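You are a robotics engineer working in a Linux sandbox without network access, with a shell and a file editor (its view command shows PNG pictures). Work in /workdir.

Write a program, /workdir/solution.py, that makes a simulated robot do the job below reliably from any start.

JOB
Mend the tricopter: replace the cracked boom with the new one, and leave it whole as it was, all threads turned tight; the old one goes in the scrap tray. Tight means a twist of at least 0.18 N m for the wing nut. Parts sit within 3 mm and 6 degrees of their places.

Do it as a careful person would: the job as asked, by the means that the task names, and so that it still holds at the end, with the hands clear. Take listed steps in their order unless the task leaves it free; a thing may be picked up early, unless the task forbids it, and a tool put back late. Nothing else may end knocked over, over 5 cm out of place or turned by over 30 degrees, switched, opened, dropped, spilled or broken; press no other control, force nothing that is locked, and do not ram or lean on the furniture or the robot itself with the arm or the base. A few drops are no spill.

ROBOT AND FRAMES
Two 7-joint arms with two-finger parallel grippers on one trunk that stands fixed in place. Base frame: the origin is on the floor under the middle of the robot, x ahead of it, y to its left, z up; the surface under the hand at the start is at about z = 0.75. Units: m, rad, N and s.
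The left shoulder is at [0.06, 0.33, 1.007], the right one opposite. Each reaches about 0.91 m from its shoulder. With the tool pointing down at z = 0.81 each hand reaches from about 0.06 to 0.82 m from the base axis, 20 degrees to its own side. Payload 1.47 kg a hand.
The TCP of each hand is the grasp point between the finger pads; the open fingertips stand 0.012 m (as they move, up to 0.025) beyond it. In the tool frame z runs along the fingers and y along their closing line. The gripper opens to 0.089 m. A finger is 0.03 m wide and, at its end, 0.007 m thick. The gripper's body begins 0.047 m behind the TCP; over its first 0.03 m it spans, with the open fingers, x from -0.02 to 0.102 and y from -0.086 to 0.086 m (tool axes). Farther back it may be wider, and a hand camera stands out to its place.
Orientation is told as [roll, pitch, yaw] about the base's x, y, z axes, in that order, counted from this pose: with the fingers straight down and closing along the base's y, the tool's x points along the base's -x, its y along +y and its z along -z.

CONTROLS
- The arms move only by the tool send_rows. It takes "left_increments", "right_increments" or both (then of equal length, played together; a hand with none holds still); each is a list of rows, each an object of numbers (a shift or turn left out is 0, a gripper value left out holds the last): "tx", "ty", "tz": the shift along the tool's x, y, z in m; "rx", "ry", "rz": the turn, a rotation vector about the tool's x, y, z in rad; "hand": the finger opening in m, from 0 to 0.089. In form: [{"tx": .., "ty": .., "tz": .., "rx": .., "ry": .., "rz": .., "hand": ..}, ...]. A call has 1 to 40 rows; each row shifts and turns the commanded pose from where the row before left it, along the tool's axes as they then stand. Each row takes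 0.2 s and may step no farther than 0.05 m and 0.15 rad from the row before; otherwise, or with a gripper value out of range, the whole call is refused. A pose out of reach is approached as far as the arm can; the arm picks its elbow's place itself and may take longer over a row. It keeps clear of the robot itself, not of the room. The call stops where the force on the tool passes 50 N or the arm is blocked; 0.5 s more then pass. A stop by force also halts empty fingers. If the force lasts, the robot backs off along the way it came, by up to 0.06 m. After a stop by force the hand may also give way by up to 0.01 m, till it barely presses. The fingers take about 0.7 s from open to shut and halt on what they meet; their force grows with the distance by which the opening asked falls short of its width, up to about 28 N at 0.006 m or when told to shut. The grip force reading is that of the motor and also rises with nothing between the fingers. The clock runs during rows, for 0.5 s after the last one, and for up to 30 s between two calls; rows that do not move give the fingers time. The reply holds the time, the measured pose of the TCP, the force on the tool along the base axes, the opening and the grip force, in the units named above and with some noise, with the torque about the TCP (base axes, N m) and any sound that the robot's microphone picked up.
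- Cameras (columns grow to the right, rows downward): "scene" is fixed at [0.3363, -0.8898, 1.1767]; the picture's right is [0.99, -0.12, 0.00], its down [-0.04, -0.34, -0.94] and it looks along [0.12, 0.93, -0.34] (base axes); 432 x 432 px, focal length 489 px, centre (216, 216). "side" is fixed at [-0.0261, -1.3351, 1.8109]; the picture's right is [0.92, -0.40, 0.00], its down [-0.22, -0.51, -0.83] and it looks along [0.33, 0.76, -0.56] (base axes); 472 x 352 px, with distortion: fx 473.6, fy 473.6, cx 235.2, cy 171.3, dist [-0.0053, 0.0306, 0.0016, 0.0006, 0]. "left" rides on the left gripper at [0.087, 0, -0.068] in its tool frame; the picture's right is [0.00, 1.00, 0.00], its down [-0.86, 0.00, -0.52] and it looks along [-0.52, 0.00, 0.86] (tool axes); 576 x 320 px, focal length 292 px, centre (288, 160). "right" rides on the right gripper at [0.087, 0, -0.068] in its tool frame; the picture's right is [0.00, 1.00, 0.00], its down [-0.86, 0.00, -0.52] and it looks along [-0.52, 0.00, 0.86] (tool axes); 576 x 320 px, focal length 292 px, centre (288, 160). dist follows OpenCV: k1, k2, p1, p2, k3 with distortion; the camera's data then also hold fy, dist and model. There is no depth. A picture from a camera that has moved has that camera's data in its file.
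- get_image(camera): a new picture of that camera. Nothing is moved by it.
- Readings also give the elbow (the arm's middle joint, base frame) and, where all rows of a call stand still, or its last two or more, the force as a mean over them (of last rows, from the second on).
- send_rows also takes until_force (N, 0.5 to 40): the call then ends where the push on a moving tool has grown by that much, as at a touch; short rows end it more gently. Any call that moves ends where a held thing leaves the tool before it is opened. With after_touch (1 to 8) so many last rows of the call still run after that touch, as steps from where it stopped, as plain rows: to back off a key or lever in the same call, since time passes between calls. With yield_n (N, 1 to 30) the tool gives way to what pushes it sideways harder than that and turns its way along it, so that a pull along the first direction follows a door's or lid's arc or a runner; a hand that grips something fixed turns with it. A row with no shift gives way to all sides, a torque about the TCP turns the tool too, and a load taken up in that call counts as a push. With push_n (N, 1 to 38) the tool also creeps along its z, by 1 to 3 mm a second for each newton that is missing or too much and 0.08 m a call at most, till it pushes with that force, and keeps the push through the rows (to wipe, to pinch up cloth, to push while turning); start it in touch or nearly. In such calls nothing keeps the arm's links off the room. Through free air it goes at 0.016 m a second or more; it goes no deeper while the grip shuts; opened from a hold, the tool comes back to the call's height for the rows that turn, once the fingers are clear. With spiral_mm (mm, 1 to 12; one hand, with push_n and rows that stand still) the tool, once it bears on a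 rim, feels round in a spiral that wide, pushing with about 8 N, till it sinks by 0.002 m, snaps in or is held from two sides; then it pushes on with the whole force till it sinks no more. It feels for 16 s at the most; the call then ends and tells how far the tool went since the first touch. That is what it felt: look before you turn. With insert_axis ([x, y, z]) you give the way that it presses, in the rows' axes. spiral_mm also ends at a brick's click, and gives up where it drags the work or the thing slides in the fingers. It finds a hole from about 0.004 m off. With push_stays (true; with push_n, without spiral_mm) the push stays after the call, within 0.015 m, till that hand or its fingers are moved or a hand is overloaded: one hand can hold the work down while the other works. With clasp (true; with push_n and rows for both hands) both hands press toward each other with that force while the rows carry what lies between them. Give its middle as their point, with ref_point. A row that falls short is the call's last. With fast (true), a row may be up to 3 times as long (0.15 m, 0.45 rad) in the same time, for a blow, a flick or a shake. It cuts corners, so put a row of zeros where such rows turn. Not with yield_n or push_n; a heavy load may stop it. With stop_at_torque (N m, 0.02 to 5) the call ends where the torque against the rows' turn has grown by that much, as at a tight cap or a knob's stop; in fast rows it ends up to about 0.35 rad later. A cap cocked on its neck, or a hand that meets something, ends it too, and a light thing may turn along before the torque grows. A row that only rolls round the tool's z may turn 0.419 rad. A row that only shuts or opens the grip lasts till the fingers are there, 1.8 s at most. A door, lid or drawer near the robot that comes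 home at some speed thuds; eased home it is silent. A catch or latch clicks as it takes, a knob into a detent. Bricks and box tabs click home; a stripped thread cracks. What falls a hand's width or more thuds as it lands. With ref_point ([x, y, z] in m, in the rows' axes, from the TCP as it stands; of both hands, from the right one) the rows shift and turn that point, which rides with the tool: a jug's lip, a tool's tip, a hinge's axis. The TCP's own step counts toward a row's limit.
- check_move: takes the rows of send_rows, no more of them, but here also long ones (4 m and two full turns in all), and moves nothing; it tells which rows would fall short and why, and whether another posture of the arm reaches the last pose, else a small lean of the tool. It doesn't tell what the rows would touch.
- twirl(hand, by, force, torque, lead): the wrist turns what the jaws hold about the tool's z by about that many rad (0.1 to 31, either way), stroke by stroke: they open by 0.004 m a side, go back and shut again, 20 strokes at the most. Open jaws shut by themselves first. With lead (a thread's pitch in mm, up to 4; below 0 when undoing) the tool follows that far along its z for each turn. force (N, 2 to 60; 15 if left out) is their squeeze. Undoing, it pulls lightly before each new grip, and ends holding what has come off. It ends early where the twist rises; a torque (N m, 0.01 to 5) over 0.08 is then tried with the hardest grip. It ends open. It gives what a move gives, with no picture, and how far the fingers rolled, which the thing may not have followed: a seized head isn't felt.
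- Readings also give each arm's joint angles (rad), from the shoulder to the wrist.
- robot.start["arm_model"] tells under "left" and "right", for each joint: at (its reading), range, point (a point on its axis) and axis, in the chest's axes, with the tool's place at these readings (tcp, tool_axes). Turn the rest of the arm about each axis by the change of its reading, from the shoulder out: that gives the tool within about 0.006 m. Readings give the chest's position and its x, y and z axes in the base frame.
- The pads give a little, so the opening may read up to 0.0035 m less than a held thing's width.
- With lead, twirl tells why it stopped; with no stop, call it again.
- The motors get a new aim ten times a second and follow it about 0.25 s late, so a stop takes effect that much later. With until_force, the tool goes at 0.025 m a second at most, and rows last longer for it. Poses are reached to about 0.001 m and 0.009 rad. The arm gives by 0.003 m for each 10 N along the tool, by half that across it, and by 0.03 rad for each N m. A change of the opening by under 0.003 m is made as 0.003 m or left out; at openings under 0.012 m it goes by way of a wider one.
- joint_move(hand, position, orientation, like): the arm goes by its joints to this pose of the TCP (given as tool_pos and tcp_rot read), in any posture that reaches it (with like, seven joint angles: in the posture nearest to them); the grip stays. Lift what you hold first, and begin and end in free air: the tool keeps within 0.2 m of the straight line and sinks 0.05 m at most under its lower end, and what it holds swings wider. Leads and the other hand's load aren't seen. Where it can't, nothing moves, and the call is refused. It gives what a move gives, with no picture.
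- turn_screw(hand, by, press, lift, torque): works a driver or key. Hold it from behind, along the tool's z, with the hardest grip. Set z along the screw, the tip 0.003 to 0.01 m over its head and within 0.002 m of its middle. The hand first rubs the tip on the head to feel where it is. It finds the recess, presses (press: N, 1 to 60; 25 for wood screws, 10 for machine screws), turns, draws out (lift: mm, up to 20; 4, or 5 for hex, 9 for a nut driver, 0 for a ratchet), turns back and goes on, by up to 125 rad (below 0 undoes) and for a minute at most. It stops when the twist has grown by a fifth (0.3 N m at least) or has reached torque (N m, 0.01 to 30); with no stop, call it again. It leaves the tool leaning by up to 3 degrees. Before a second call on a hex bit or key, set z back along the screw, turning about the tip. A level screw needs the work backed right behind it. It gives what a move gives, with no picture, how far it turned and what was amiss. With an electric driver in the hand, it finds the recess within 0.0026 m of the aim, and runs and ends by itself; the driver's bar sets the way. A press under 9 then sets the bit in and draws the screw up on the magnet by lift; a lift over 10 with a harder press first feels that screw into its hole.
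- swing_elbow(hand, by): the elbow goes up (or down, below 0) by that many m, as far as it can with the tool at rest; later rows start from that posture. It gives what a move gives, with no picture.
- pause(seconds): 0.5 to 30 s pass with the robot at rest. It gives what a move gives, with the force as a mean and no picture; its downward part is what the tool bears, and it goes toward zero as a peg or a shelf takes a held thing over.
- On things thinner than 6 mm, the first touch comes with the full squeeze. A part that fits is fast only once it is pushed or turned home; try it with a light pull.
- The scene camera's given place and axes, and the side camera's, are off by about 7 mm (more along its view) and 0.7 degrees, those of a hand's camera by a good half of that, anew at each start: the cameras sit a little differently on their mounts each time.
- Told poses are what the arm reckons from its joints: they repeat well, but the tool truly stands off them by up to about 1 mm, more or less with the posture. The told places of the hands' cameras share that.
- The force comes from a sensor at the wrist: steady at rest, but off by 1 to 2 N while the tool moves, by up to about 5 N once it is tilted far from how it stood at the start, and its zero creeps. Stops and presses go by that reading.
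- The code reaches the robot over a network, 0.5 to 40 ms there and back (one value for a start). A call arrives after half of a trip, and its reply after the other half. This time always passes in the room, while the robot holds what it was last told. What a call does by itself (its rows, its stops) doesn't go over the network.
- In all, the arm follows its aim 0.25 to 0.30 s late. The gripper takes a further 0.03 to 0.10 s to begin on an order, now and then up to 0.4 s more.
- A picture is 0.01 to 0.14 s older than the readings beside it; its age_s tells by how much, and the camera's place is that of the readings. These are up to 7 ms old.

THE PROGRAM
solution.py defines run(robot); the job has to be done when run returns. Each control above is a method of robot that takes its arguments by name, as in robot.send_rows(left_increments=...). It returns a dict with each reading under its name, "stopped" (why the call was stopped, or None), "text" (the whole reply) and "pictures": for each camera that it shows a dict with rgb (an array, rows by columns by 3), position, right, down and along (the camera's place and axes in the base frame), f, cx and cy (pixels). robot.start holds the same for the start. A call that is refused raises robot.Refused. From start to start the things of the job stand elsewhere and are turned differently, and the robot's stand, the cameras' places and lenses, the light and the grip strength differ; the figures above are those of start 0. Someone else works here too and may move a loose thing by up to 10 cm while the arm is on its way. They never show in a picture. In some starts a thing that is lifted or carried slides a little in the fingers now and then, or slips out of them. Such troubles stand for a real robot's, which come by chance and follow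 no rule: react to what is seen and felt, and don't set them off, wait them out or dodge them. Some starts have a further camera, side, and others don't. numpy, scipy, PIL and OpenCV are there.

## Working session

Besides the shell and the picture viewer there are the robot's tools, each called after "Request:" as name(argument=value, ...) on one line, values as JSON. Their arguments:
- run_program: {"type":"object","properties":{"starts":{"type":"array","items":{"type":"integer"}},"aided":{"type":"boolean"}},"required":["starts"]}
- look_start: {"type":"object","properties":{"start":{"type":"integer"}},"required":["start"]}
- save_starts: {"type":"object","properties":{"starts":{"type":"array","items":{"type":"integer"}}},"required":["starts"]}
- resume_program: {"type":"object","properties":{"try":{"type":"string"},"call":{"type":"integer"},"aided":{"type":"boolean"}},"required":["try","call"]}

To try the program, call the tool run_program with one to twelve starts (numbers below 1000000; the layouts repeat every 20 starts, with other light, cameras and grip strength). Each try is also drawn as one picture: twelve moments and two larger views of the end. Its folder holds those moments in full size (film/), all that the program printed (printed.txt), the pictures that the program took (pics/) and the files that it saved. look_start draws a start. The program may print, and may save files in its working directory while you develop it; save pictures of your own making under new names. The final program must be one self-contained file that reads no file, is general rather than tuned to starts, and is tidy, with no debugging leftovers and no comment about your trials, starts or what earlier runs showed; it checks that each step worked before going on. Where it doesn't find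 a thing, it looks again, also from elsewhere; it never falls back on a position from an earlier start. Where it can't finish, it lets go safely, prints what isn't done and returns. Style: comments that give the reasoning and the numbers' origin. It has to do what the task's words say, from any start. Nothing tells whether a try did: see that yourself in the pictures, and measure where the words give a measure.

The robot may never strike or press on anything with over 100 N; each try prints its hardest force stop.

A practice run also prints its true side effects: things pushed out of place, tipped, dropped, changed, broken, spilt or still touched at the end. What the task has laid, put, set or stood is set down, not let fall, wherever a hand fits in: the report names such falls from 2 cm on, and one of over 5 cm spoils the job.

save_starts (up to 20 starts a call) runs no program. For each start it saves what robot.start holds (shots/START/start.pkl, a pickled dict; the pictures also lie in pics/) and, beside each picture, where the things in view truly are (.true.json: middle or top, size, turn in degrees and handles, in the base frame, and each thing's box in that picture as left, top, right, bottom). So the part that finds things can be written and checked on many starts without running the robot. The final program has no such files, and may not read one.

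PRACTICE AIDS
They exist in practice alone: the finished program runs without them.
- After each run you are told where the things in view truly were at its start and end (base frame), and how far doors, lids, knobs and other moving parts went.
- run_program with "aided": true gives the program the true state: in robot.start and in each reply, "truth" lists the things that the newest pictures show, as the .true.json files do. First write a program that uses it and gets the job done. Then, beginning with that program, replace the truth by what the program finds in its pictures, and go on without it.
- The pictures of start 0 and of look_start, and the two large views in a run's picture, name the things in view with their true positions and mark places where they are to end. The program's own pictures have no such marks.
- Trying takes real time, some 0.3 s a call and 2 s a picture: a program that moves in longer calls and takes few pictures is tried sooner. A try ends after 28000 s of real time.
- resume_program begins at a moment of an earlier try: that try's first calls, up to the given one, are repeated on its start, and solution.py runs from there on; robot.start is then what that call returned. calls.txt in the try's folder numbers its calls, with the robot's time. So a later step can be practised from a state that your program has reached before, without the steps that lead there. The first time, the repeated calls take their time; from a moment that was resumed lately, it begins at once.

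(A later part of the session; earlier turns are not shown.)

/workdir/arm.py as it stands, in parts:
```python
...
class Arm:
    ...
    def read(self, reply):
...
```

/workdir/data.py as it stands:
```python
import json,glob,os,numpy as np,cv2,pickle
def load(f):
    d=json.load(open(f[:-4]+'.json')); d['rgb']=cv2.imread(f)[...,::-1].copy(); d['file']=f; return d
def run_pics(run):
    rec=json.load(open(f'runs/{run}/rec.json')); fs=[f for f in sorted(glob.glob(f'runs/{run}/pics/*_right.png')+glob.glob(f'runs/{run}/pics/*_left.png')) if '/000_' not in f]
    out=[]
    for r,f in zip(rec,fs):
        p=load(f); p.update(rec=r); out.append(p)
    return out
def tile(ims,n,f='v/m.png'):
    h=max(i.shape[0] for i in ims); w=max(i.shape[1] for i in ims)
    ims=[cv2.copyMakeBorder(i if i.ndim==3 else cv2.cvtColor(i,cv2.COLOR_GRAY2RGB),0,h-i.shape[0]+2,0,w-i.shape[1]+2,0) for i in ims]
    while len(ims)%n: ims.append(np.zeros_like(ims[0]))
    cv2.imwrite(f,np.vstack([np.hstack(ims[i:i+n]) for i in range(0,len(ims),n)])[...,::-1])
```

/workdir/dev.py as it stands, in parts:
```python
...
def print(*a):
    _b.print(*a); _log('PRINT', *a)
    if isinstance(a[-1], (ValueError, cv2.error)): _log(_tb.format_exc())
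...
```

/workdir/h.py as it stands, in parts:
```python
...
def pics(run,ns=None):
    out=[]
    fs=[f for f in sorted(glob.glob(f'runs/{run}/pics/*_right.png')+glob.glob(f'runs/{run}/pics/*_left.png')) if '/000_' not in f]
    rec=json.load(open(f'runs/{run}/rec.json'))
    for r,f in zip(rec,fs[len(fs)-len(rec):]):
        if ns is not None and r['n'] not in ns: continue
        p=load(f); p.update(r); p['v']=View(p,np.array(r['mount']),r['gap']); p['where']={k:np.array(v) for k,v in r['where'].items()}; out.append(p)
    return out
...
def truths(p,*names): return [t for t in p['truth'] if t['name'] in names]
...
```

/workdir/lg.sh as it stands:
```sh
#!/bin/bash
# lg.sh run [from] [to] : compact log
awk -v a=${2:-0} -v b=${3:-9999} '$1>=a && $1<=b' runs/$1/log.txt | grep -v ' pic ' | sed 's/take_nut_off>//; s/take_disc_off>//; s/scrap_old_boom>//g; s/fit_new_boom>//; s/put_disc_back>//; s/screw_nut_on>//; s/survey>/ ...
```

```bash
cd /workdir && W=200 ./lg.sh 036_start11 100 245 | grep -v "check every" | cut -c1-190 | head -130
```

```text
100 166 hub [ 0.706 -0.0871 0.7504] -76.0 err [ 0.6 -0.8] -0.0 tilt 0 z [0.75,0.788]
101 168 r unscrew>pinch_nut 7 p [0.7061,-0.0874,0.8231] y 1.834 q7 1.599 F [0.5,-0.2,0.3] T 0.02 g 0.0449 
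102 169 r unscrew>pinch_nut 4 p [0.7062,-0.0875,0.8234] y 1.832 q7 1.599 F [0.39,-0.15,0.29] T 0.02 g 0.0449 
103 170 r unscrew>pinch_nut 1 p [0.7062,-0.0874,0.8233] y 1.834 q7 1.599 F [0.46,-0.1,0.29] T 0.02 g 0.0041 
104 172 r unscrew>bear 6 p [0.7059,-0.0875,0.8232] y 1.835 q7 1.597 F [0.05,-0.95,13.75] T 0.02 g 0.0041 
105 175 r unscrew 14 p [0.7058,-0.0866,0.8231] y -1.293 q7 -1.347 F [1.2,0.1,6.1] T -0.15 g 0.0041 
106 177 r unscrew>nut_holds 7 p [0.706,-0.0872,0.826] y -1.283 q7 -1.36 F [-0.09,-0.16,-0.62] T 0.01 g 0.0041 
107 179 r unscrew>nut_holds 8 p [0.7058,-0.0872,0.8321] y -1.283 q7 -1.36 F [0.05,-0.12,0.11] T 0.01 g 0.0041 
108 182 r unscrew>nut_holds 8 p [0.7057,-0.0872,0.8382] y -1.283 q7 -1.361 F [-0.09,-0.13,0.05] T 0.01 g 0.0041 
109 183 r unscrew>nut_holds 7 p [0.7055,-0.0875,0.8433] y -1.283 q7 -1.363 F [-0.03,-0.15,-0.01] T 0.01 g 0.0041 
110 184 r lift 1 p [0.7055,-0.0875,0.8434] y -1.283 q7 -1.363 F [-0.3,0.0,-0.1] T 0.01 g 0.0041 
111 186 r park 6 p [0.6349,-0.1445,0.8436] y -1.967 q7 -0.74 F [-0.4,0.0,0.1] T 0.01 g 0.0341 
112 188 r park 4 p [0.6348,-0.1445,0.8435] y -1.967 q7 -0.742 F [-0.05,-0.28,0.16] T 0.01 g 0.0 
112 188 INJECTED wing nut
112 188 PRINT Trying again: it slipped out of the fingers (injected)
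114 190 r recover 1 p [0.6348,-0.1446,0.8435] y -1.967 q7 -0.742 F [-0.03,-0.31,0.14] T 0.01 g 0.03 
115 191 r recover 3 p [0.6345,-0.1442,0.8854] y -1.967 q7 -0.757 F [0.0,-0.2,0.0] T 0.01 g 0.03 
117 196 r unscrew>pinch_nut>nut_on_stud>over_hub 15 p [0.7058,-0.0871,0.8559] y 2.302 q7 1.169 F [0.0,0.0,0.2] T 0.02 g 0.03 
119 197 MOVED tricopter hub [0.684,-0.107,0.769] [0.727,-0.067,0.769]
119 197 hub [ 0.7058 -0.0879 0.7504] -76.4 err [ 0.6 -0.6] -179.4 tilt 0 z [0.75,0.788]
119 197 nut rise None
120 197 spy wing nut (([ 0.6148,-0.1218, 0.7504]),6.3,(1.0)) err [ 5.8 -4.8] -21.7 tilt 119 z [0.745,0.769]
121 201 r disc_on_stud>over_hub 9 p [0.7057,-0.0884,0.8557] y -2.775 q7 0.037 F [-0.2,-0.5,0.1] T 0.02 g 0.03 
123 202 hub [ 0.706 -0.0876 0.7504] -76.2 err [ 0.7 -0.3] -179.2 tilt 0 z [0.75,0.788]
123 202 spy clamp disc (([ 0.7055,-0.0874, 0.7684]),-165.9,(1.0)) err [ 0.5 -0.4] 0.1 tilt 0 z [0.768,0.78]
124 203 r fetch>reach_for 3 p [0.7057,-0.0877,0.8556] y -2.375 q7 -0.34 F [0.1,-0.2,0.2] T 0.01 g 0.0749 
125 203 spy clamp disc (([ 0.7057,-0.0875, 0.7684]),14.1,(1.0)) err [ 0.7 -0.5] 0.1 tilt 0 z [0.768,0.78]
126 204 r fetch>reach_for 2 p [0.7052,-0.0875,0.8288] y -2.377 q7 -0.337 F [-0.5,-0.2,0.1] T 0.02 g 0.0749 
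127 206 r fetch>reach_for 8 p [0.7055,-0.0874,0.7938] y -2.377 q7 -0.333 F [0.1,-0.2,0.2] T 0.01 g 0.0749 
128 206 spy clamp disc (([ 0.7055,-0.0875, 0.7684]),-166.0,(1.0)) err [ 0.5 -0.5] 0.0 tilt 0 z [0.768,0.78]
129 207 r fetch 1 p [0.7055,-0.0873,0.794] y -2.377 q7 -0.333 F [0.07,-0.04,0.17] T 0.01 g 0.0547 
129 207 inside clamp disc [ 0.1811 0. -25.557 ] -0.5195127346063186
130 209 r lift 5 p [0.7052,-0.0877,0.8319] y -2.377 q7 -0.339 F [0.1,0.0,-0.4] T 0.01 g 0.0547 
131 212 r park 10 p [0.5246,-0.2458,0.8314] y -2.96 q7 0.005 F [0.0,0.1,-0.2] T 0.02 g 0.0547 
133 217 r park>set_down 24 p [0.5254,-0.2452,0.7759] y -2.958 q7 0.026 F [-0.2,-0.3,0.3] T 0.01 g 0.0547 STOP stopped in row 23 (right hand): the forc
134 218 r park>set_down 1 p [0.5254,-0.2452,0.7758] y -2.958 q7 0.026 F [-0.13,-0.21,0.16] T 0.01 g 0.0749 
135 220 r park 4 p [0.5247,-0.2453,0.8553] y -2.958 q7 0.007 F [0.0,-0.3,0.2] T 0.01 g 0.0749 
136 220 spy clamp disc (([ 0.5251,-0.2449, 0.7504]),-139.2,(1.0)) err [0.1 0.1] -0.2 tilt 0 z [0.75,0.762]
137 223 r pass_on>fetch>reach_for 12 p [0.7234,-0.1568,0.854] y -1.332 q7 -1.442 F [-0.3,-0.1,0.0] T 0.01 g 0.036 
139 224 spy old boom (([ 0.7251,-0.0931, 0.7504]),-83.3,(1.0)) err [ 24.9 -25.7] 175.7 tilt 0 z [0.75,0.798]
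140 225 r pass_on>fetch>reach_for 1 p [0.7299,-0.1436,0.8549] y -1.455 q7 -1.318 F [0.2,-0.2,-0.3] T 0.01 g 0.036 
141 225 spy old boom (([ 0.7249,-0.0931, 0.7504]),-83.9,(1.0)) err [ 24.8 -25.6] 175.1 tilt 0 z [0.75,0.798]
142 226 r pass_on>fetch>reach_for 2 p [0.7302,-0.1446,0.8282] y -1.464 q7 -1.306 F [-0.1,-0.4,0.1] T 0.01 g 0.036 
143 226 r pass_on>fetch>reach_for 1 p [0.7305,-0.1434,0.8283] y -1.463 q7 -1.302 F [0.1,-0.2,0.3] T 0.01 g 0.036 
144 229 r pass_on>fetch>reach_for 11 p [0.7305,-0.1428,0.781] y -1.463 q7 -1.297 F [-0.6,-0.5,3.2] T 0.03 g 0.036 
145 229 spy old boom (([ 0.7253,-0.0926, 0.7504]),-83.6,(1.0)) err [ 25.2 -25.2] 175.4 tilt 0 z [0.75,0.798]
146 230 r pass_on>fetch>reach_for 1 p [0.7307,-0.1427,0.7809] y -1.463 q7 -1.297 F [-1.0,-0.1,5.2] T 0.03 g 0.0365 
147 231 r pass_on>fetch 1 p [0.7318,-0.1433,0.7807] y -1.461 q7 -1.3 F [-1.62,-0.56,5.81] T 0.06 g 0.0 
147 231 PRINT Trying again: the fingers closed on 0 mm instead of 12
149 234 r recover 1 p [0.7319,-0.1433,0.7812] y -1.461 q7 -1.3 F [0.15,-0.27,1.49] T 0.01 g 0.03 
150 235 r recover 6 p [0.7312,-0.1428,0.8817] y -1.461 q7 -1.319 F [0.0,0.1,-0.1] T 0.01 g 0.03 
152 238 r pass_on>fetch>reach_for 1 p [0.7308,-0.1429,0.8524] y -1.454 q7 -1.318 F [0.0,-0.1,-0.2] T 0.01 g 0.036 
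153 238 MOVED tricopter hub [0.727,-0.067,0.769] [0.74,-0.065,0.769]
153 238 spy old boom (([ 0.7401,-0.0917, 0.7504]),-90.9,(1.0)) err [ 26. -25.7] 162.1 tilt 0 z [0.75,0.798]
154 239 r pass_on>fetch>reach_for 2 p [0.7385,-0.142,0.825] y -1.585 q7 -1.196 F [0.3,-0.2,0.1] T 0.0 g 0.036 
155 240 r pass_on>fetch>reach_for 1 p [0.7393,-0.1431,0.8286] y -1.585 q7 -1.204 F [-0.1,-0.1,0.4] T 0.01 g 0.036 
156 242 r pass_on>fetch>reach_for 11 p [0.7392,-0.1428,0.7808] y -1.585 q7 -1.197 F [0.2,-0.6,0.8] T 0.01 g 0.036 STOP stopped in row 11 (right hand): the forc
157 244 r pass_on>fetch>reach_for 5 p [0.7388,-0.1422,0.8554] y -1.585 q7 -1.21 F [-0.1,0.0,0.3] T 0.02 g 0.036 
158 245 r pass_on>fetch>reach_for 1 p [0.7389,-0.1425,0.8555] y -1.585 q7 -1.21 F [0.2,0.0,0.1] T 0.01 g 0.036 
159 245 spy old boom None truth [ 0.7141 -0.0659 0.774 ] tilt 0 z [0.75,0.798]
160 246 r pass_on>fetch>reach_for>sight>search>around 2 p [0.7389,-0.1425,0.8747] y -1.585 q7 -1.213 F [0.0,-0.7,-0.3] T 0.01 g 0.036 
161 248 r pass_on>fetch>reach_for>sight>search>around 8 p [0.7059,-0.1437,0.9599] y -0.529 q7 -2.203 F [0.1,-0.3,-0.1] T 0.01 g 0.0797 
163 249 spy old boom None truth [ 0.7141 -0.0659 0.774 ] tilt 0 z [0.75,0.798]
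164 253 r pass_on>fetch>reach_for>sight>search>around 12 p [0.7066,-0.1441,0.9602] y -2.086 q7 -0.81 F [0.0,0.2,0.0] T 0.01 g 0.0797 
166 254 spy old boom (([ 0.7401,-0.092 , 0.7504]),-96.6,(1.0)) err [ 26. -26.] 156.4 tilt 0 z [0.75,0.798]
167 256 r pass_on>fetch>reach_for 3 p [0.7341,-0.1427,0.8568] y -1.688 q7 -1.192 F [0.4,-0.2,0.6] T 0.01 g 0.036 
168 256 spy old boom None truth [ 0.7141 -0.0659 0.774 ] tilt 0 z [0.75,0.798]
169 258 r pass_on>fetch>reach_for>sight>search>around 2 p [0.7343,-0.1427,0.8758] y -1.688 q7 -1.19 F [0.4,-0.4,-0.1] T 0.01 g 0.036 
170 260 r pass_on>fetch>reach_for>sight>search>around 9 p [0.7059,-0.142,0.9603] y -0.527 q7 -2.279 F [0.4,0.0,0.0] T 0.01 g 0.0804 
172 261 spy old boom (([ 0.7037,-0.0403, 0.7504]),-61.7,(1.0)) err [-10.4 25.7] -168.7 tilt 0 z [0.75,0.798]
173 263 r pass_on>fetch>reach_for 4 p [0.7275,-0.0851,0.8548] y -1.077 q7 -1.688 F [0.0,-0.5,-0.2] T 0.02 g 0.036 
174 263 spy old boom None truth [ 0.7141 -0.0659 0.774 ] tilt 0 z [0.75,0.798]
175 264 r pass_on>fetch>reach_for>sight>search>around 2 p [0.7272,-0.0847,0.8752] y -1.075 q7 -1.691 F [0.0,-0.2,-0.1] T 0.01 g 0.036 
176 266 r pass_on>fetch>reach_for>sight>search>around 5 p [0.689,-0.0913,0.9596] y -0.452 q7 -2.285 F [0.3,-0.1,-0.3] T 0.01 g 0.0799 
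178 266 spy old boom None truth [ 0.7141 -0.0659 0.774 ] tilt 0 z [0.75,0.798]
179 270 r pass_on>fetch>reach_for>sight>search>around 12 p [0.6894,-0.0917,0.9602] y -2.0 q7 -0.803 F [0.1,0.0,0.0] T 0.01 g 0.0799 
181 271 spy old boom None truth [ 0.7141 -0.0659 0.774 ] tilt 0 z [0.75,0.798]
182 275 r pass_on>fetch>reach_for>sight>search>around 12 p [0.6984,-0.117,0.9602] y 2.682 q7 0.689 F [0.4,0.2,0.1] T 0.02 g 0.0799 
184 276 spy old boom None truth [ 0.7141 -0.0659 0.774 ] tilt 0 z [0.75,0.798]
185 279 r pass_on>fetch>reach_for>sight>search>around 12 p [0.698,-0.1179,0.9591] y 1.133 q7 2.157 F [0.3,0.1,-0.2] T 0.02 g 0.0799 
187 280 spy old boom None truth [ 0.7141 -0.0659 0.774 ] tilt 0 z [0.75,0.798]
188 283 r pass_on>fetch>reach_for>sight>search>rescue 12 p [0.7291,-0.1139,0.9248] y 1.688 q7 1.703 F [0.2,-0.2,-0.2] T 0.02 g 0.0269 
190 285 r pass_on>fetch>reach_for>sight>search>rescue 8 p [0.731,-0.1142,0.9202] y 1.757 q7 1.667 F [0.1,-0.3,-0.2] T 0.01 g 0.0269 
192 287 r pass_on>fetch>reach_for>sight>search>rescue 8 p [0.7336,-0.1159,0.9151] y 1.822 q7 1.595 F [0.3,-0.2,0.1] T 0.01 g 0.0269 
193 289 PRINT Trying again: the right hand cannot reach there
196 296 r joint pass_on>fetch>reach_for [0.7042,-0.0942,0.9159] E [0.3039,-0.2421,1.153] [ 0.34 0.88 0.01 0.89 -0.01 1.38 -1.71] 
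197 297 r pass_on>fetch>reach_for 2 p [0.7277,-0.0852,0.8547] y -1.077 q7 -1.707 F [0.1,-0.2,-0.1] T 0.0 g 0.0355 
198 297 spy old boom None truth [ 0.7141 -0.0659 0.774 ] tilt 0 z [0.75,0.798]
199 298 r pass_on>fetch>reach_for>sight>search>around 1 p [0.7278,-0.0851,0.8551] y -1.077 q7 -1.707 F [0.22,-0.22,-0.04] T 0.01 g 0.0355 
200 300 r pass_on>fetch>reach_for>sight>search>around 5 p [0.6888,-0.0916,0.9581] y -0.45 q7 -2.286 F [0.0,-0.2,-0.8] T 0.02 g 0.0799 
202 300 spy old boom None truth [ 0.7141 -0.0659 0.774 ] tilt 0 z [0.75,0.798]
203 304 r pass_on>fetch>reach_for>sight>search>around 12 p [0.6892,-0.0922,0.9603] y -2.0 q7 -0.806 F [0.3,-0.2,0.3] T 0.02 g 0.0799 
205 305 spy old boom None truth [ 0.7141 -0.0659 0.774 ] tilt 0 z [0.75,0.798]
206 309 r pass_on>fetch>reach_for>sight>search>around 12 p [0.6984,-0.1173,0.9599] y 2.681 q7 0.688 F [0.1,-0.3,-0.1] T 0.02 g 0.0799 
208 309 spy old boom None truth [ 0.7141 -0.0659 0.774 ] tilt 0 z [0.75,0.798]
209 313 r pass_on>fetch>reach_for>sight>search>around 12 p [0.6985,-0.1171,0.9602] y 1.131 q7 2.162 F [-0.1,0.0,0.0] T 0.02 g 0.0799 
211 314 spy old boom None truth [ 0.7141 -0.0659 0.774 ] tilt 0 z [0.75,0.798]
212 317 r pass_on>fetch>reach_for>sight>search>rescue 14 p [0.7307,-0.1137,0.9218] y 1.787 q7 1.613 F [0.0,-0.1,-0.1] T 0.02 g 0.0281 
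214 318 r pass_on>fetch>reach_for>sight>search>rescue 9 p [0.7319,-0.114,0.9198] y 1.831 q7 1.562 F [0.4,-0.1,0.1] T 0.01 g 0.0281 
216 320 r pass_on>fetch>reach_for>sight>search>rescue 9 p [0.7329,-0.114,0.9158] y 1.892 q7 1.51 F [0.6,0.1,0.0] T 0.02 g 0.0281 
217 321 PRINT Trying again: the right hand cannot reach there
220 327 r joint pass_on>fetch>reach_for [0.7035,-0.094,0.9157] E [0.303,-0.2441,1.155] [ 0.33 0.87 0.05 0.9 -0.04 1.37 -1.7 ] 
221 328 r pass_on>fetch>reach_for 2 p [0.7276,-0.0847,0.8546] y -1.075 q7 -1.7 F [0.2,-0.2,-0.1] T 0.02 g 0.036 
222 328 spy old boom None truth [ 0.7141 -0.0659 0.774 ] tilt 0 z [0.75,0.798]
223 330 r pass_on>fetch>reach_for>sight>search>around 1 p [0.7277,-0.0849,0.8546] y -1.075 q7 -1.7 F [0.36,0.04,0.1] T 0.02 g 0.036 
224 332 r pass_on>fetch>reach_for>sight>search>around 5 p [0.6898,-0.092,0.9605] y -0.45 q7 -2.283 F [0.0,0.2,1.0] T 0.02 g 0.0797 
226 332 spy old boom None truth [ 0.7141 -0.0659 0.774 ] tilt 0 z [0.75,0.798]
227 336 r pass_on>fetch>reach_for>sight>search>around 12 p [0.6902,-0.0921,0.9594] y -2.009 q7 -0.81 F [0.2,0.3,0.2] T 0.02 g 0.0797 
229 337 spy old boom None truth [ 0.7141 -0.0659 0.774 ] tilt 0 z [0.75,0.798]
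230 340 r pass_on>fetch>reach_for>sight>search>around 12 p [0.6992,-0.1169,0.9611] y 2.682 q7 0.679 F [-0.1,-0.1,0.7] T 0.0 g 0.0797 
232 341 spy old boom None truth [ 0.7141 -0.0659 0.774 ] tilt 0 z [0.75,0.798]
233 345 r pass_on>fetch>reach_for>sight>search>around 12 p [0.699,-0.1166,0.9609] y 1.131 q7 2.171 F [0.5,0.1,0.2] T 0.01 g 0.0797 
235 346 spy old boom None truth [ 0.7141 -0.0659 0.774 ] tilt 0 z [0.75,0.798]
236 349 r pass_on>fetch>reach_for>sight>search>rescue 14 p [0.732,-0.1116,0.915] y 1.918 q7 1.491 F [0.1,0.1,-0.1] T 0.02 g 0.0271 
238 351 r pass_on>fetch>reach_for>sight>search>rescue 8 p [0.7343,-0.1116,0.911] y 1.979 q7 1.426 F [0.0,0.1,0.3] T 0.01 g 0.0271 
240 353 r pass_on>fetch>reach_for>sight>search>rescue 8 p [0.7352,-0.1124,0.9063] y 2.044 q7 1.361 F [0.4,-0.1,0.2] T 0.02 g 0.0271 
241 354 PRINT Trying again: the right hand cannot reach there
243 356 PRINT Not done: lay the cracked boom in the scrap tray; fit the new boom; put the clamp disc back; screw the wing nut on; turn the clamp disc as it was; tighten the wing nut; check t
244 359 r joint finish>withdraw [0.3401,-0.4835,1.0503] E [-0.0111,-0.241,1.2821] [-0.79 -0.56 0.22 2.3 0.12 1.39 1.23] 
```

View /workdir/runs/036_start11/film.png

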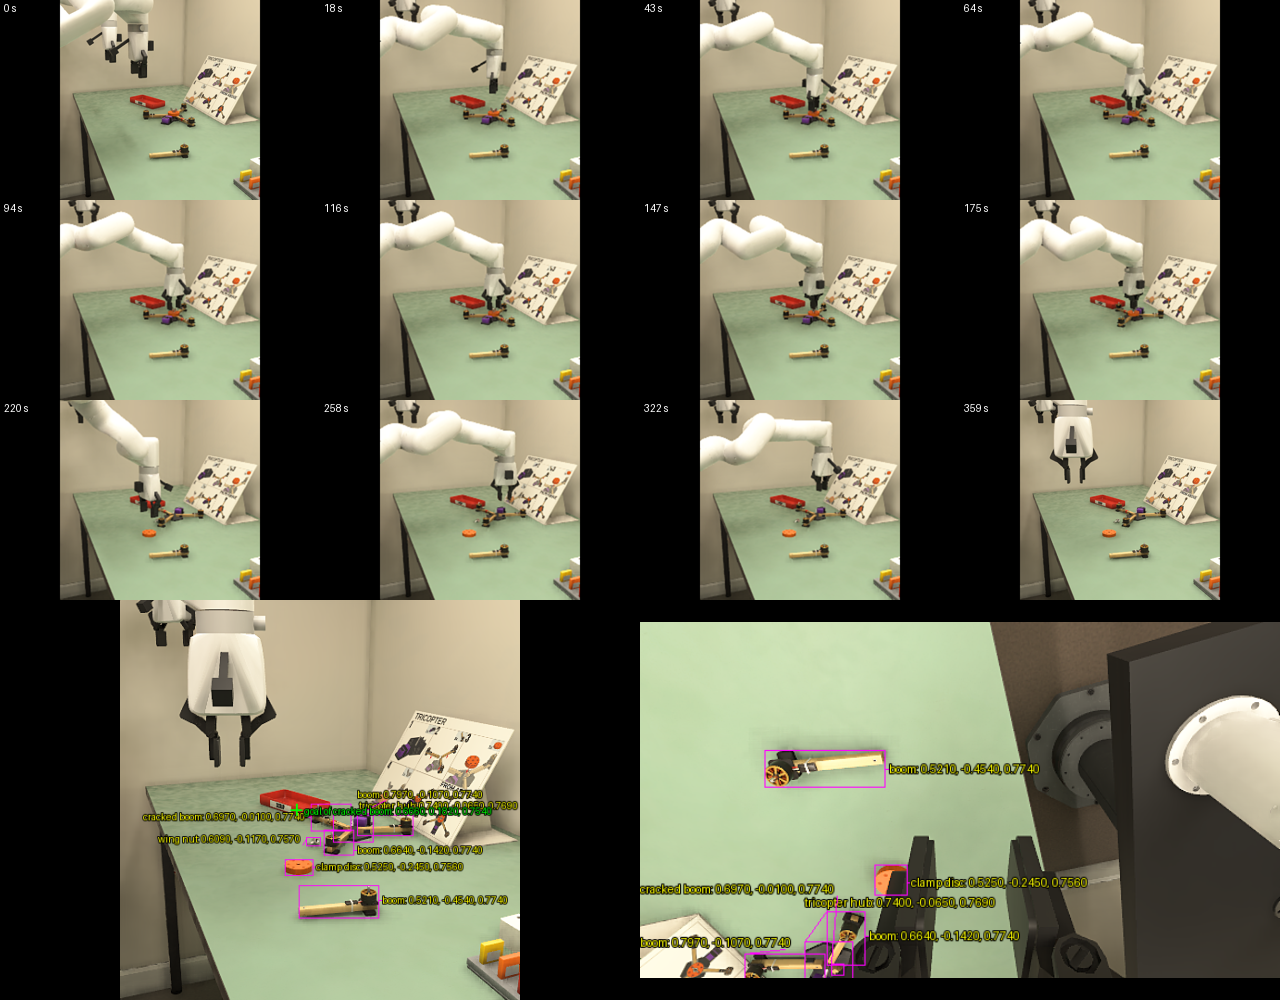

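```bash
cd /workdir && W=200 ./lg.sh 036_start11 66 106 | grep -v "check every" | cut -c1-190; grep -E "^ *(9[0-9]|10[0-6]) " runs/036_start11/calls.txt | cut -c1-200; python3 - <<'EOF'
exec(open('h.py').read())
P=pics('036_start11')
for p in P:
    if 70<p['n']<121: print(p['n'],p['tag'],[(t['centre'],t['yaw'],t['tilt'],t['foot_top_z']) for t in truths(p,'wing nut')])
EOF
```

```text
 66 105 r unscrew 10 p [0.7053,-0.0885,0.8204] y -1.323 q7 -1.342 F [0.3,1.2,12.4] T -0.03 g 0.0041 
 67 109 r unscrew>regrip 12 p [0.7061,-0.0902,0.8207] y 1.82 q7 1.583 F [0.0,-0.1,0.3] T 0.02 g 0.0449 
 68 110 r unscrew>regrip 1 p [0.7062,-0.0903,0.8207] y 1.824 q7 1.58 F [0.1,-0.19,0.11] T -0.01 g 0.0041 
 69 112 r unscrew 10 p [0.7054,-0.0887,0.8208] y -1.32 q7 -1.339 F [0.5,1.6,12.6] T -0.02 g 0.0041 
 70 116 r unscrew>regrip 12 p [0.7058,-0.0911,0.8204] y 1.82 q7 1.588 F [-0.3,-0.3,-0.1] T 0.02 g 0.0449 
 71 116 r unscrew>regrip 1 p [0.706,-0.0894,0.8219] y 1.826 q7 1.587 F [-0.3,0.3,0.0] T 0.01 g 0.0449 
 72 118 r unscrew>regrip 1 p [0.7063,-0.0889,0.8223] y 1.826 q7 1.588 F [-0.07,-0.52,0.31] T 0.03 g 0.0041 
 73 120 r unscrew 9 p [0.7063,-0.0897,0.8226] y -1.32 q7 -1.339 F [1.8,-0.3,4.8] T -0.04 g 0.0041 
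 74 122 r unscrew>nut_holds 7 p [0.7062,-0.0883,0.8247] y -1.317 q7 -1.342 F [-0.34,-0.14,-2.45] T 0.02 g 0.0041 
 75 125 r unscrew>regrip 11 p [0.7065,-0.0893,0.8234] y 1.82 q7 1.595 F [-0.2,-0.2,0.6] T 0.0 g 0.0449 
 77 126 r unscrew>regrip 1 p [0.7061,-0.0879,0.8229] y 1.82 q7 1.6 F [0.2,0.3,0.4] T 0.01 g 0.0449 
 78 127 r unscrew>regrip 1 p [0.7062,-0.0874,0.8217] y 1.82 q7 1.6 F [0.25,0.12,0.37] T 0.02 g 0.0041 
 79 129 r unscrew 9 p [0.7066,-0.0887,0.8218] y -1.325 q7 -1.33 F [1.2,-0.9,5.9] T -0.02 g 0.0041 
 80 131 r unscrew>nut_holds 7 p [0.706,-0.0873,0.8242] y -1.316 q7 -1.337 F [-0.26,-0.21,-2.6] T 0.01 g 0.0041 
 81 134 r unscrew>regrip 11 p [0.7056,-0.0873,0.8223] y 1.824 q7 1.599 F [0.3,-0.2,0.4] T 0.01 g 0.0449 
 82 135 r unscrew>regrip 1 p [0.7057,-0.0874,0.8222] y 1.822 q7 1.6 F [0.56,0.08,0.37] T 0.02 g 0.0041 
 83 138 r unscrew 9 p [0.7051,-0.0864,0.8225] y -1.321 q7 -1.328 F [-1.0,0.5,5.9] T -0.02 g 0.0041 
 84 140 r unscrew>nut_holds 7 p [0.7061,-0.0874,0.8246] y -1.323 q7 -1.33 F [-0.25,-0.28,-2.57] T 0.0 g 0.0041 
 85 143 r unscrew>regrip 11 p [0.7057,-0.0872,0.8229] y 1.82 q7 1.604 F [0.3,0.3,0.3] T 0.0 g 0.0449 
 86 144 r unscrew>regrip 1 p [0.7057,-0.0873,0.823] y 1.827 q7 1.597 F [0.08,0.18,0.25] T -0.01 g 0.0041 
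 87 147 r unscrew 9 p [0.7063,-0.0882,0.8231] y -1.318 q7 -1.332 F [0.8,0.2,4.8] T 0.01 g 0.0041 
 88 148 r unscrew>nut_holds 7 p [0.7062,-0.0872,0.8259] y -1.316 q7 -1.335 F [-0.02,-0.25,0.06] T 0.01 g 0.0041 
 89 151 r unscrew>nut_holds 8 p [0.7063,-0.0873,0.8317] y -1.316 q7 -1.335 F [0.32,-0.1,-0.11] T 0.0 g 0.0041 
 90 153 r unscrew>nut_holds 8 p [0.7062,-0.0875,0.8373] y -1.316 q7 -1.337 F [-0.07,-0.1,0.05] T 0.01 g 0.0041 
 91 154 r unscrew>nut_holds 7 p [0.7063,-0.0872,0.843] y -1.316 q7 -1.339 F [0.02,0.13,0.12] T 0.01 g 0.0 STOP stopped in row 6 (right hand): the held 
 91 154 PRINT Trying again: it slipped out of the fingers
 93 156 r recover 1 p [0.7062,-0.0873,0.8429] y -1.316 q7 -1.339 F [0.03,0.14,0.1] T 0.01 g 0.03 
 94 158 r recover 3 p [0.7058,-0.0866,0.8852] y -1.316 q7 -1.351 F [0.0,-0.3,-0.1] T 0.02 g 0.03 
 96 163 r unscrew>pinch_nut>nut_on_stud>over_hub 20 p [0.7067,-0.0873,0.8563] y 2.3 q7 1.164 F [0.4,0.2,0.5] T 0.01 g 0.03 
 98 164 hub [ 0.7061 -0.0872 0.7504] -75.9 err [ 0.7 -0.8] 0.1 tilt 0 z [0.75,0.788]
 98 164 nut rise 0.005644172598311422
 99 166 r unscrew>pinch_nut>over_hub 4 p [0.7064,-0.0872,0.8562] y 1.832 q7 1.604 F [0.3,0.1,0.0] T 0.01 g 0.03 
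100 166 hub [ 0.706 -0.0871 0.7504] -76.0 err [ 0.6 -0.8] -0.0 tilt 0 z [0.75,0.788]
101 168 r unscrew>pinch_nut 7 p [0.7061,-0.0874,0.8231] y 1.834 q7 1.599 F [0.5,-0.2,0.3] T 0.02 g 0.0449 
102 169 r unscrew>pinch_nut 4 p [0.7062,-0.0875,0.8234] y 1.832 q7 1.599 F [0.39,-0.15,0.29] T 0.02 g 0.0449 
103 170 r unscrew>pinch_nut 1 p [0.7062,-0.0874,0.8233] y 1.834 q7 1.599 F [0.46,-0.1,0.29] T 0.02 g 0.0041 
104 172 r unscrew>bear 6 p [0.7059,-0.0875,0.8232] y 1.835 q7 1.597 F [0.05,-0.95,13.75] T 0.02 g 0.0041 
105 175 r unscrew 14 p [0.7058,-0.0866,0.8231] y -1.293 q7 -1.347 F [1.2,0.1,6.1] T -0.15 g 0.0041 
106 177 r unscrew>nut_holds 7 p [0.706,-0.0872,0.826] y -1.283 q7 -1.36 F [-0.09,-0.16,-0.62] T 0.01 g 0.0041 
90 152.8 s send_rows
91 154.3 s send_rows
92 155.3 s pause
93 156.4 s send_rows
94 157.6 s send_rows
95 158.6 s pause
96 163.3 s send_rows
97 164.2 s swing_elbow
98 164.2 s get_image
99 165.7 s send_rows
100 165.7 s get_image
101 167.7 s send_rows
102 169.0 s send_rows
103 170.1 s send_rows
104 171.9 s send_rows
105 175.2 s send_rows
106 177.2 s send_rows
76 take_nut_off>unscrew>regrip [([0.706, -0.088, 0.796], -75.0, 0, [0.785, 0.806])]
98 take_nut_off>unscrew>pinch_nut>nut_on_stud>over_hub [([0.706, -0.087, 0.797], 106.0, 0, [0.786, 0.807])]
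100 take_nut_off>unscrew>pinch_nut>over_hub [([0.706, -0.087, 0.797], 106.0, 0, [0.786, 0.807])]
119 take_nut_off>unscrew>pinch_nut>nut_on_stud>over_hub [([0.609, -0.117, 0.757], -152.0, 119, [0.745, 0.769])]
120 take_nut_off>sight [([0.609, -0.117, 0.757], -152.0, 119, [0.745, 0.769])]
```

```bash
cd /workdir && grep -h -E " r take_nut_off>unscrew (9|10|11) " runs/03[0-9]_*/log.txt runs/02[5-9]_*/log.txt | sed 's/.* T //' | awk '{print $1}' | sort -n | uniq -c; grep -l "MOVED tricopter" runs/0[23]*/log.txt; for r in 036_start0 036_start14; do echo "=== $r"; W=170 ./lg.sh $r | awk '/INJECTED/{f=1} f' | grep -E "spy|rescue|STOP|PRINT" | sed 's/fetch>reach_for>//; s/pass_on>//' | head -42; done
```

```text
     21 -0.05
    151 -0.04
    239 -0.03
    106 -0.02
     25 -0.01
     12 0.0
      4 0.01
      2 0.02
runs/027_start35/log.txt
runs/036_start11/log.txt
=== 036_start0
171 247 PRINT Trying again: it slipped out of the fingers (injected)
177 252 spy old boom None truth [ 0.4714 -0.0308 0.77 ] tilt 96 z [0.744,0.796]
181 256 spy old boom None truth [ 0.4714 -0.0308 0.77 ] tilt 96 z [0.744,0.796]
184 259 spy old boom None truth [ 0.4714 -0.0308 0.77 ] tilt 96 z [0.744,0.796]
187 263 spy old boom None truth [ 0.4714 -0.0308 0.77 ] tilt 96 z [0.744,0.796]
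190 268 spy old boom (([ 0.4326,-0.0207, 0.7499]),-101.3,(1.0)) err [-38.7 10.1] 17.7 tilt 96 z [0.744,0.796]
193 276 spy old boom None truth [ 0.4714 -0.0308 0.77 ] tilt 96 z [0.744,0.796]
196 279 spy old boom None truth [ 0.4714 -0.0308 0.77 ] tilt 96 z [0.744,0.796]
199 283 spy old boom (([ 0.4338,-0.0187, 0.7499]),-98.9,(1.0)) err [-37.6 12.2] 20.1 tilt 96 z [0.744,0.796]
202 286 spy old boom None truth [ 0.4714 -0.0308 0.77 ] tilt 96 z [0.744,0.796]
205 289 spy old boom None truth [ 0.4714 -0.0308 0.77 ] tilt 96 z [0.744,0.796]
208 293 spy old boom (([ 0.4337,-0.0187, 0.7499]),-99.6,(1.0)) err [-37.7 12.1] 19.4 tilt 96 z [0.744,0.796]
211 296 spy old boom None truth [ 0.4714 -0.0308 0.77 ] tilt 96 z [0.744,0.796]
214 299 spy old boom None truth [ 0.4714 -0.0308 0.77 ] tilt 96 z [0.744,0.796]
217 303 spy old boom None truth [ 0.4714 -0.0308 0.77 ] tilt 96 z [0.744,0.796]
220 307 spy old boom (([ 0.4347,-0.0202, 0.7499]),-99.1,(1.0)) err [-36.7 10.7] 19.9 tilt 96 z [0.744,0.796]
223 313 spy old boom None truth [ 0.4714 -0.0308 0.77 ] tilt 96 z [0.744,0.796]
226 316 spy old boom None truth [ 0.4714 -0.0308 0.77 ] tilt 96 z [0.744,0.796]
229 320 spy old boom (([ 0.4344,-0.0189, 0.7499]),-99.6,(1.0)) err [-37. 11.9] 19.4 tilt 96 z [0.744,0.796]
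232 323 spy old boom None truth [ 0.4714 -0.0308 0.77 ] tilt 96 z [0.744,0.796]
235 326 spy old boom None truth [ 0.4714 -0.0308 0.77 ] tilt 96 z [0.744,0.796]
238 330 spy old boom None truth [ 0.4714 -0.0308 0.77 ] tilt 96 z [0.744,0.796]
241 334 spy old boom None truth [ 0.4714 -0.0308 0.77 ] tilt 96 z [0.744,0.796]
244 339 spy old boom (([ 0.433 ,-0.0203, 0.7499]),-101.0,(1.0)) err [-38.3 10.6] 18.0 tilt 96 z [0.744,0.796]
247 347 spy old boom None truth [ 0.4714 -0.0308 0.77 ] tilt 96 z [0.744,0.796]
250 349 spy old boom None truth [ 0.4714 -0.0308 0.77 ] tilt 96 z [0.744,0.796]
253 354 spy old boom (([ 0.4339,-0.0186, 0.7499]),-99.7,(1.0)) err [-37.5 12.2] 19.3 tilt 96 z [0.744,0.796]
256 357 spy old boom None truth [ 0.4714 -0.0308 0.77 ] tilt 96 z [0.744,0.796]
259 360 spy old boom None truth [ 0.4714 -0.0308 0.77 ] tilt 96 z [0.744,0.796]
262 364 spy old boom (([ 0.4339,-0.0186, 0.7499]),-99.1,(1.0)) err [-37.5 12.2] 19.9 tilt 96 z [0.744,0.796]
262 364 PRINT Trying again: the old boom could not be gripped
267 369 spy old boom None truth [ 0.4714 -0.0308 0.77 ] tilt 96 z [0.744,0.796]
270 372 spy old boom None truth [ 0.4714 -0.0308 0.77 ] tilt 96 z [0.744,0.796]
273 376 spy old boom (([ 0.434 ,-0.0188, 0.7499]),-100.0,(1.0)) err [-37.3 12. ] 19.0 tilt 96 z [0.744,0.796]
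276 380 spy old boom None truth [ 0.4714 -0.0308 0.77 ] tilt 96 z [0.744,0.796]
279 382 spy old boom None truth [ 0.4714 -0.0308 0.77 ] tilt 96 z [0.744,0.796]
282 386 spy old boom None truth [ 0.4714 -0.0308 0.77 ] tilt 96 z [0.744,0.796]
285 390 spy old boom (([ 0.4343,-0.0199, 0.7499]),-99.1,(1.0)) err [-37. 10.9] 19.9 tilt 96 z [0.744,0.796]
288 396 spy old boom None truth [ 0.4714 -0.0308 0.77 ] tilt 96 z [0.744,0.796]
291 398 spy old boom None truth [ 0.4714 -0.0308 0.77 ] tilt 96 z [0.744,0.796]
294 402 spy old boom None truth [ 0.4714 -0.0308 0.77 ] tilt 96 z [0.744,0.796]
297 406 spy old boom (([ 0.4344,-0.0202, 0.7499]),-99.2,(1.0)) err [-36.9 10.7] 19.8 tilt 96 z [0.744,0.796]
=== 036_start14
121 199 PRINT Trying again: it slipped out of the fingers (injected)
129 212 spy old boom (([ 0.6072,-0.1669, 0.7502]),178.7,(1.0)) err [17.8 11.3] 9.7 tilt 96 z [0.745,0.79]
131 213 spy old boom (([ 0.6071,-0.1683, 0.7502]),178.9,(1.0)) err [17.7 9.8] 9.9 tilt 96 z [0.745,0.79]
133 216 l fetch>reach_for 11 p [0.5562,-0.1677,0.8008] y 3.122 q7 0.782 F [0.6,0.4,1.3] T -0.03 g 0.0357 Ey 0.133 STOP stopped in row 8 (left hand): the force 
136 219 spy old boom (([ 0.6073,-0.1687, 0.7502]),179.0,(1.0)) err [17.9 9.4] 10.0 tilt 96 z [0.745,0.79]
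138 222 l fetch>reach_for 11 p [0.5561,-0.1678,0.8011] y 3.122 q7 0.782 F [0.4,0.5,1.4] T -0.02 g 0.0357 Ey 0.1329 STOP stopped in row 8 (left hand): the force 
151 239 rescue old boom False
154 246 spy old boom (([ 0.6074,-0.1689, 0.7502]),178.2,(1.0)) err [17.9 9.3] 9.2 tilt 96 z [0.745,0.79]
157 250 l fetch>reach_for 11 p [0.5569,-0.167,0.8006] y 3.108 q7 0.674 F [1.0,0.6,1.3] T -0.02 g 0.0357 Ey 0.1189 STOP stopped in row 8 (left hand): the force 
170 268 rescue old boom False
173 275 spy old boom (([ 0.6074,-0.1687, 0.7502]),179.4,(1.0)) err [17.9 9.4] 10.4 tilt 96 z [0.745,0.79]
175 278 l fetch>reach_for 11 p [0.5562,-0.1679,0.8009] y 3.13 q7 0.696 F [0.7,0.0,1.3] T -0.01 g 0.0357 Ey 0.1189 STOP stopped in row 8 (left hand): the force 
188 296 rescue old boom False
191 303 spy old boom (([ 0.6076,-0.169 , 0.7502]),178.6,(1.0)) err [18.2 9.2] 9.6 tilt 96 z [0.745,0.789]
193 306 l fetch>reach_for 11 p [0.5567,-0.1684,0.8009] y 3.12 q7 0.682 F [0.6,0.5,1.0] T -0.02 g 0.0357 Ey 0.1179 STOP stopped in row 8 (left hand): the force 
206 324 rescue old boom False
209 331 spy old boom (([ 0.6076,-0.169 , 0.7502]),179.0,(1.0)) err [18.2 9.1] 10.0 tilt 96 z [0.745,0.789]
212 335 l fetch>reach_for 11 p [0.5571,-0.1681,0.8011] y 3.124 q7 0.696 F [-0.2,1.1,1.5] T -0.02 g 0.0359 Ey 0.1188 STOP stopped in row 8 (left hand): the force 
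225 353 rescue old boom False
228 360 spy old boom (([ 0.6076,-0.1692, 0.7502]),179.3,(1.0)) err [17.2 9. ] 10.3 tilt 96 z [0.745,0.79]
231 364 l fetch>reach_for 11 p [0.5572,-0.1691,0.8008] y 3.131 q7 0.709 F [0.0,0.7,1.5] T -0.02 g 0.0357 Ey 0.1201 STOP stopped in row 8 (left hand): the force 
244 382 rescue old boom False
244 382 PRINT Trying again: the old boom could not be gripped
250 390 spy old boom (([ 0.6036,-0.1684, 0.7502]),179.5,(1.0)) err [13.2 9.8] 10.5 tilt 96 z [0.745,0.79]
253 394 r fetch>reach_for 11 p [0.5538,-0.1678,0.8015] y 3.138 q7 0.323 F [0.4,0.0,0.6] T 0.0 g 0.0359 STOP stopped in row 8 (right hand): the force
256 397 spy old boom (([ 0.6047,-0.1684, 0.7502]),179.1,(1.0)) err [13.3 9.8] 10.1 tilt 96 z [0.745,0.789]
258 400 r fetch>reach_for 11 p [0.553,-0.1678,0.8015] y 3.121 q7 0.347 F [0.4,0.0,0.8] T -0.01 g 0.0359 STOP stopped in row 8 (right hand): the force
271 418 rescue old boom False
274 424 spy old boom (([ 0.6045,-0.1681, 0.7502]),178.5,(1.0)) err [13.1 10.1] 9.5 tilt 96 z [0.745,0.789]
276 427 r fetch>reach_for 11 p [0.5542,-0.1664,0.8014] y 3.12 q7 0.325 F [0.2,0.2,0.3] T -0.01 g 0.0363 STOP stopped in row 8 (right hand): the force
289 445 rescue old boom False
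292 452 spy old boom (([ 0.6051,-0.1684, 0.7502]),178.8,(1.0)) err [12.5 7.7] 8.8 tilt 95 z [0.742,0.785]
295 456 r fetch>reach_for 11 p [0.5537,-0.1674,0.8013] y 3.128 q7 0.288 F [-0.2,0.0,0.8] T 0.0 g 0.0363 STOP stopped in row 8 (right hand): the force
308 474 rescue old boom False
311 480 spy old boom (([ 0.6052,-0.1682, 0.7502]),177.5,(1.0)) err [12.6 7.9] 7.5 tilt 95 z [0.742,0.785]
314 484 r fetch>reach_for 11 p [0.5547,-0.1664,0.8014] y 3.096 q7 0.297 F [0.1,-0.2,0.4] T -0.01 g 0.0357 STOP stopped in row 8 (right hand): the force
327 502 rescue old boom False
330 508 spy old boom (([ 0.6055,-0.1682, 0.7502]),179.4,(1.0)) err [12.9 8. ] 9.4 tilt 95 z [0.742,0.785]
333 512 r fetch>reach_for 11 p [0.5552,-0.1672,0.8013] y 3.129 q7 0.253 F [0.1,0.2,0.5] T -0.01 g 0.0363 STOP stopped in row 8 (right hand): the force
346 530 rescue old boom False
349 537 spy old boom (([ 0.6054,-0.1683, 0.7502]),179.3,(1.0)) err [12.8 7.9] 9.3 tilt 95 z [0.742,0.785]
351 540 r fetch>reach_for 11 p [0.5542,-0.1672,0.8013] y 3.135 q7 0.234 F [0.2,-0.2,1.1] T -0.01 g 0.0357 STOP stopped in row 8 (right hand): the force
```

```bash
cd /workdir && for r in 036_start0 036_start14; do echo $r; grep -E "pic .*around" runs/$r/log.txt | awk '{print $1}' | tr '\n' ' '; echo; done; python3 a24.py "[('036_start0',190,'old boom',{1,2}),('036_start14',151,'old boom',{1,2}),('036_start14',327,'old boom',{1,2})]"
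```

```text
036_start0
123 181 184 187 190 196 199 205 208 214 217 220 226 229 235 238 241 244 250 253 259 262 270 273 279 282 285 291 294 297 303 306 309 312 318 319 322 325 331 334 337 343 346 352 355 
036_start14
142 145 148 151 161 164 167 170 179 182 185 188 197 200 203 206 216 219 222 225 235 238 241 244 262 265 268 271 280 283 286 289 299 302 305 308 318 321 324 327 337 340 343 346 355 358 361 364 373 376 379 382 399 402 405 408 415 418 424 427 433 436 442 445 451 454 460 463 
036_start0 [181, 184, 187, 190] old boom (array([ 0.4318, -0.0755,  0.7649]), 60, np.float64(0.026), array([ 0.4318, -0.0755,  0.7735])) [([0.443, -0.082, 0.77], -119.0)] 0.5
036_start14 [142, 145, 148, 151] old boom None [([0.532, -0.167, 0.767], 169.0)] 0.4
036_start14 [318, 321, 324, 327] old boom None [([0.535, -0.166, 0.763], 170.0)] 0.4
```

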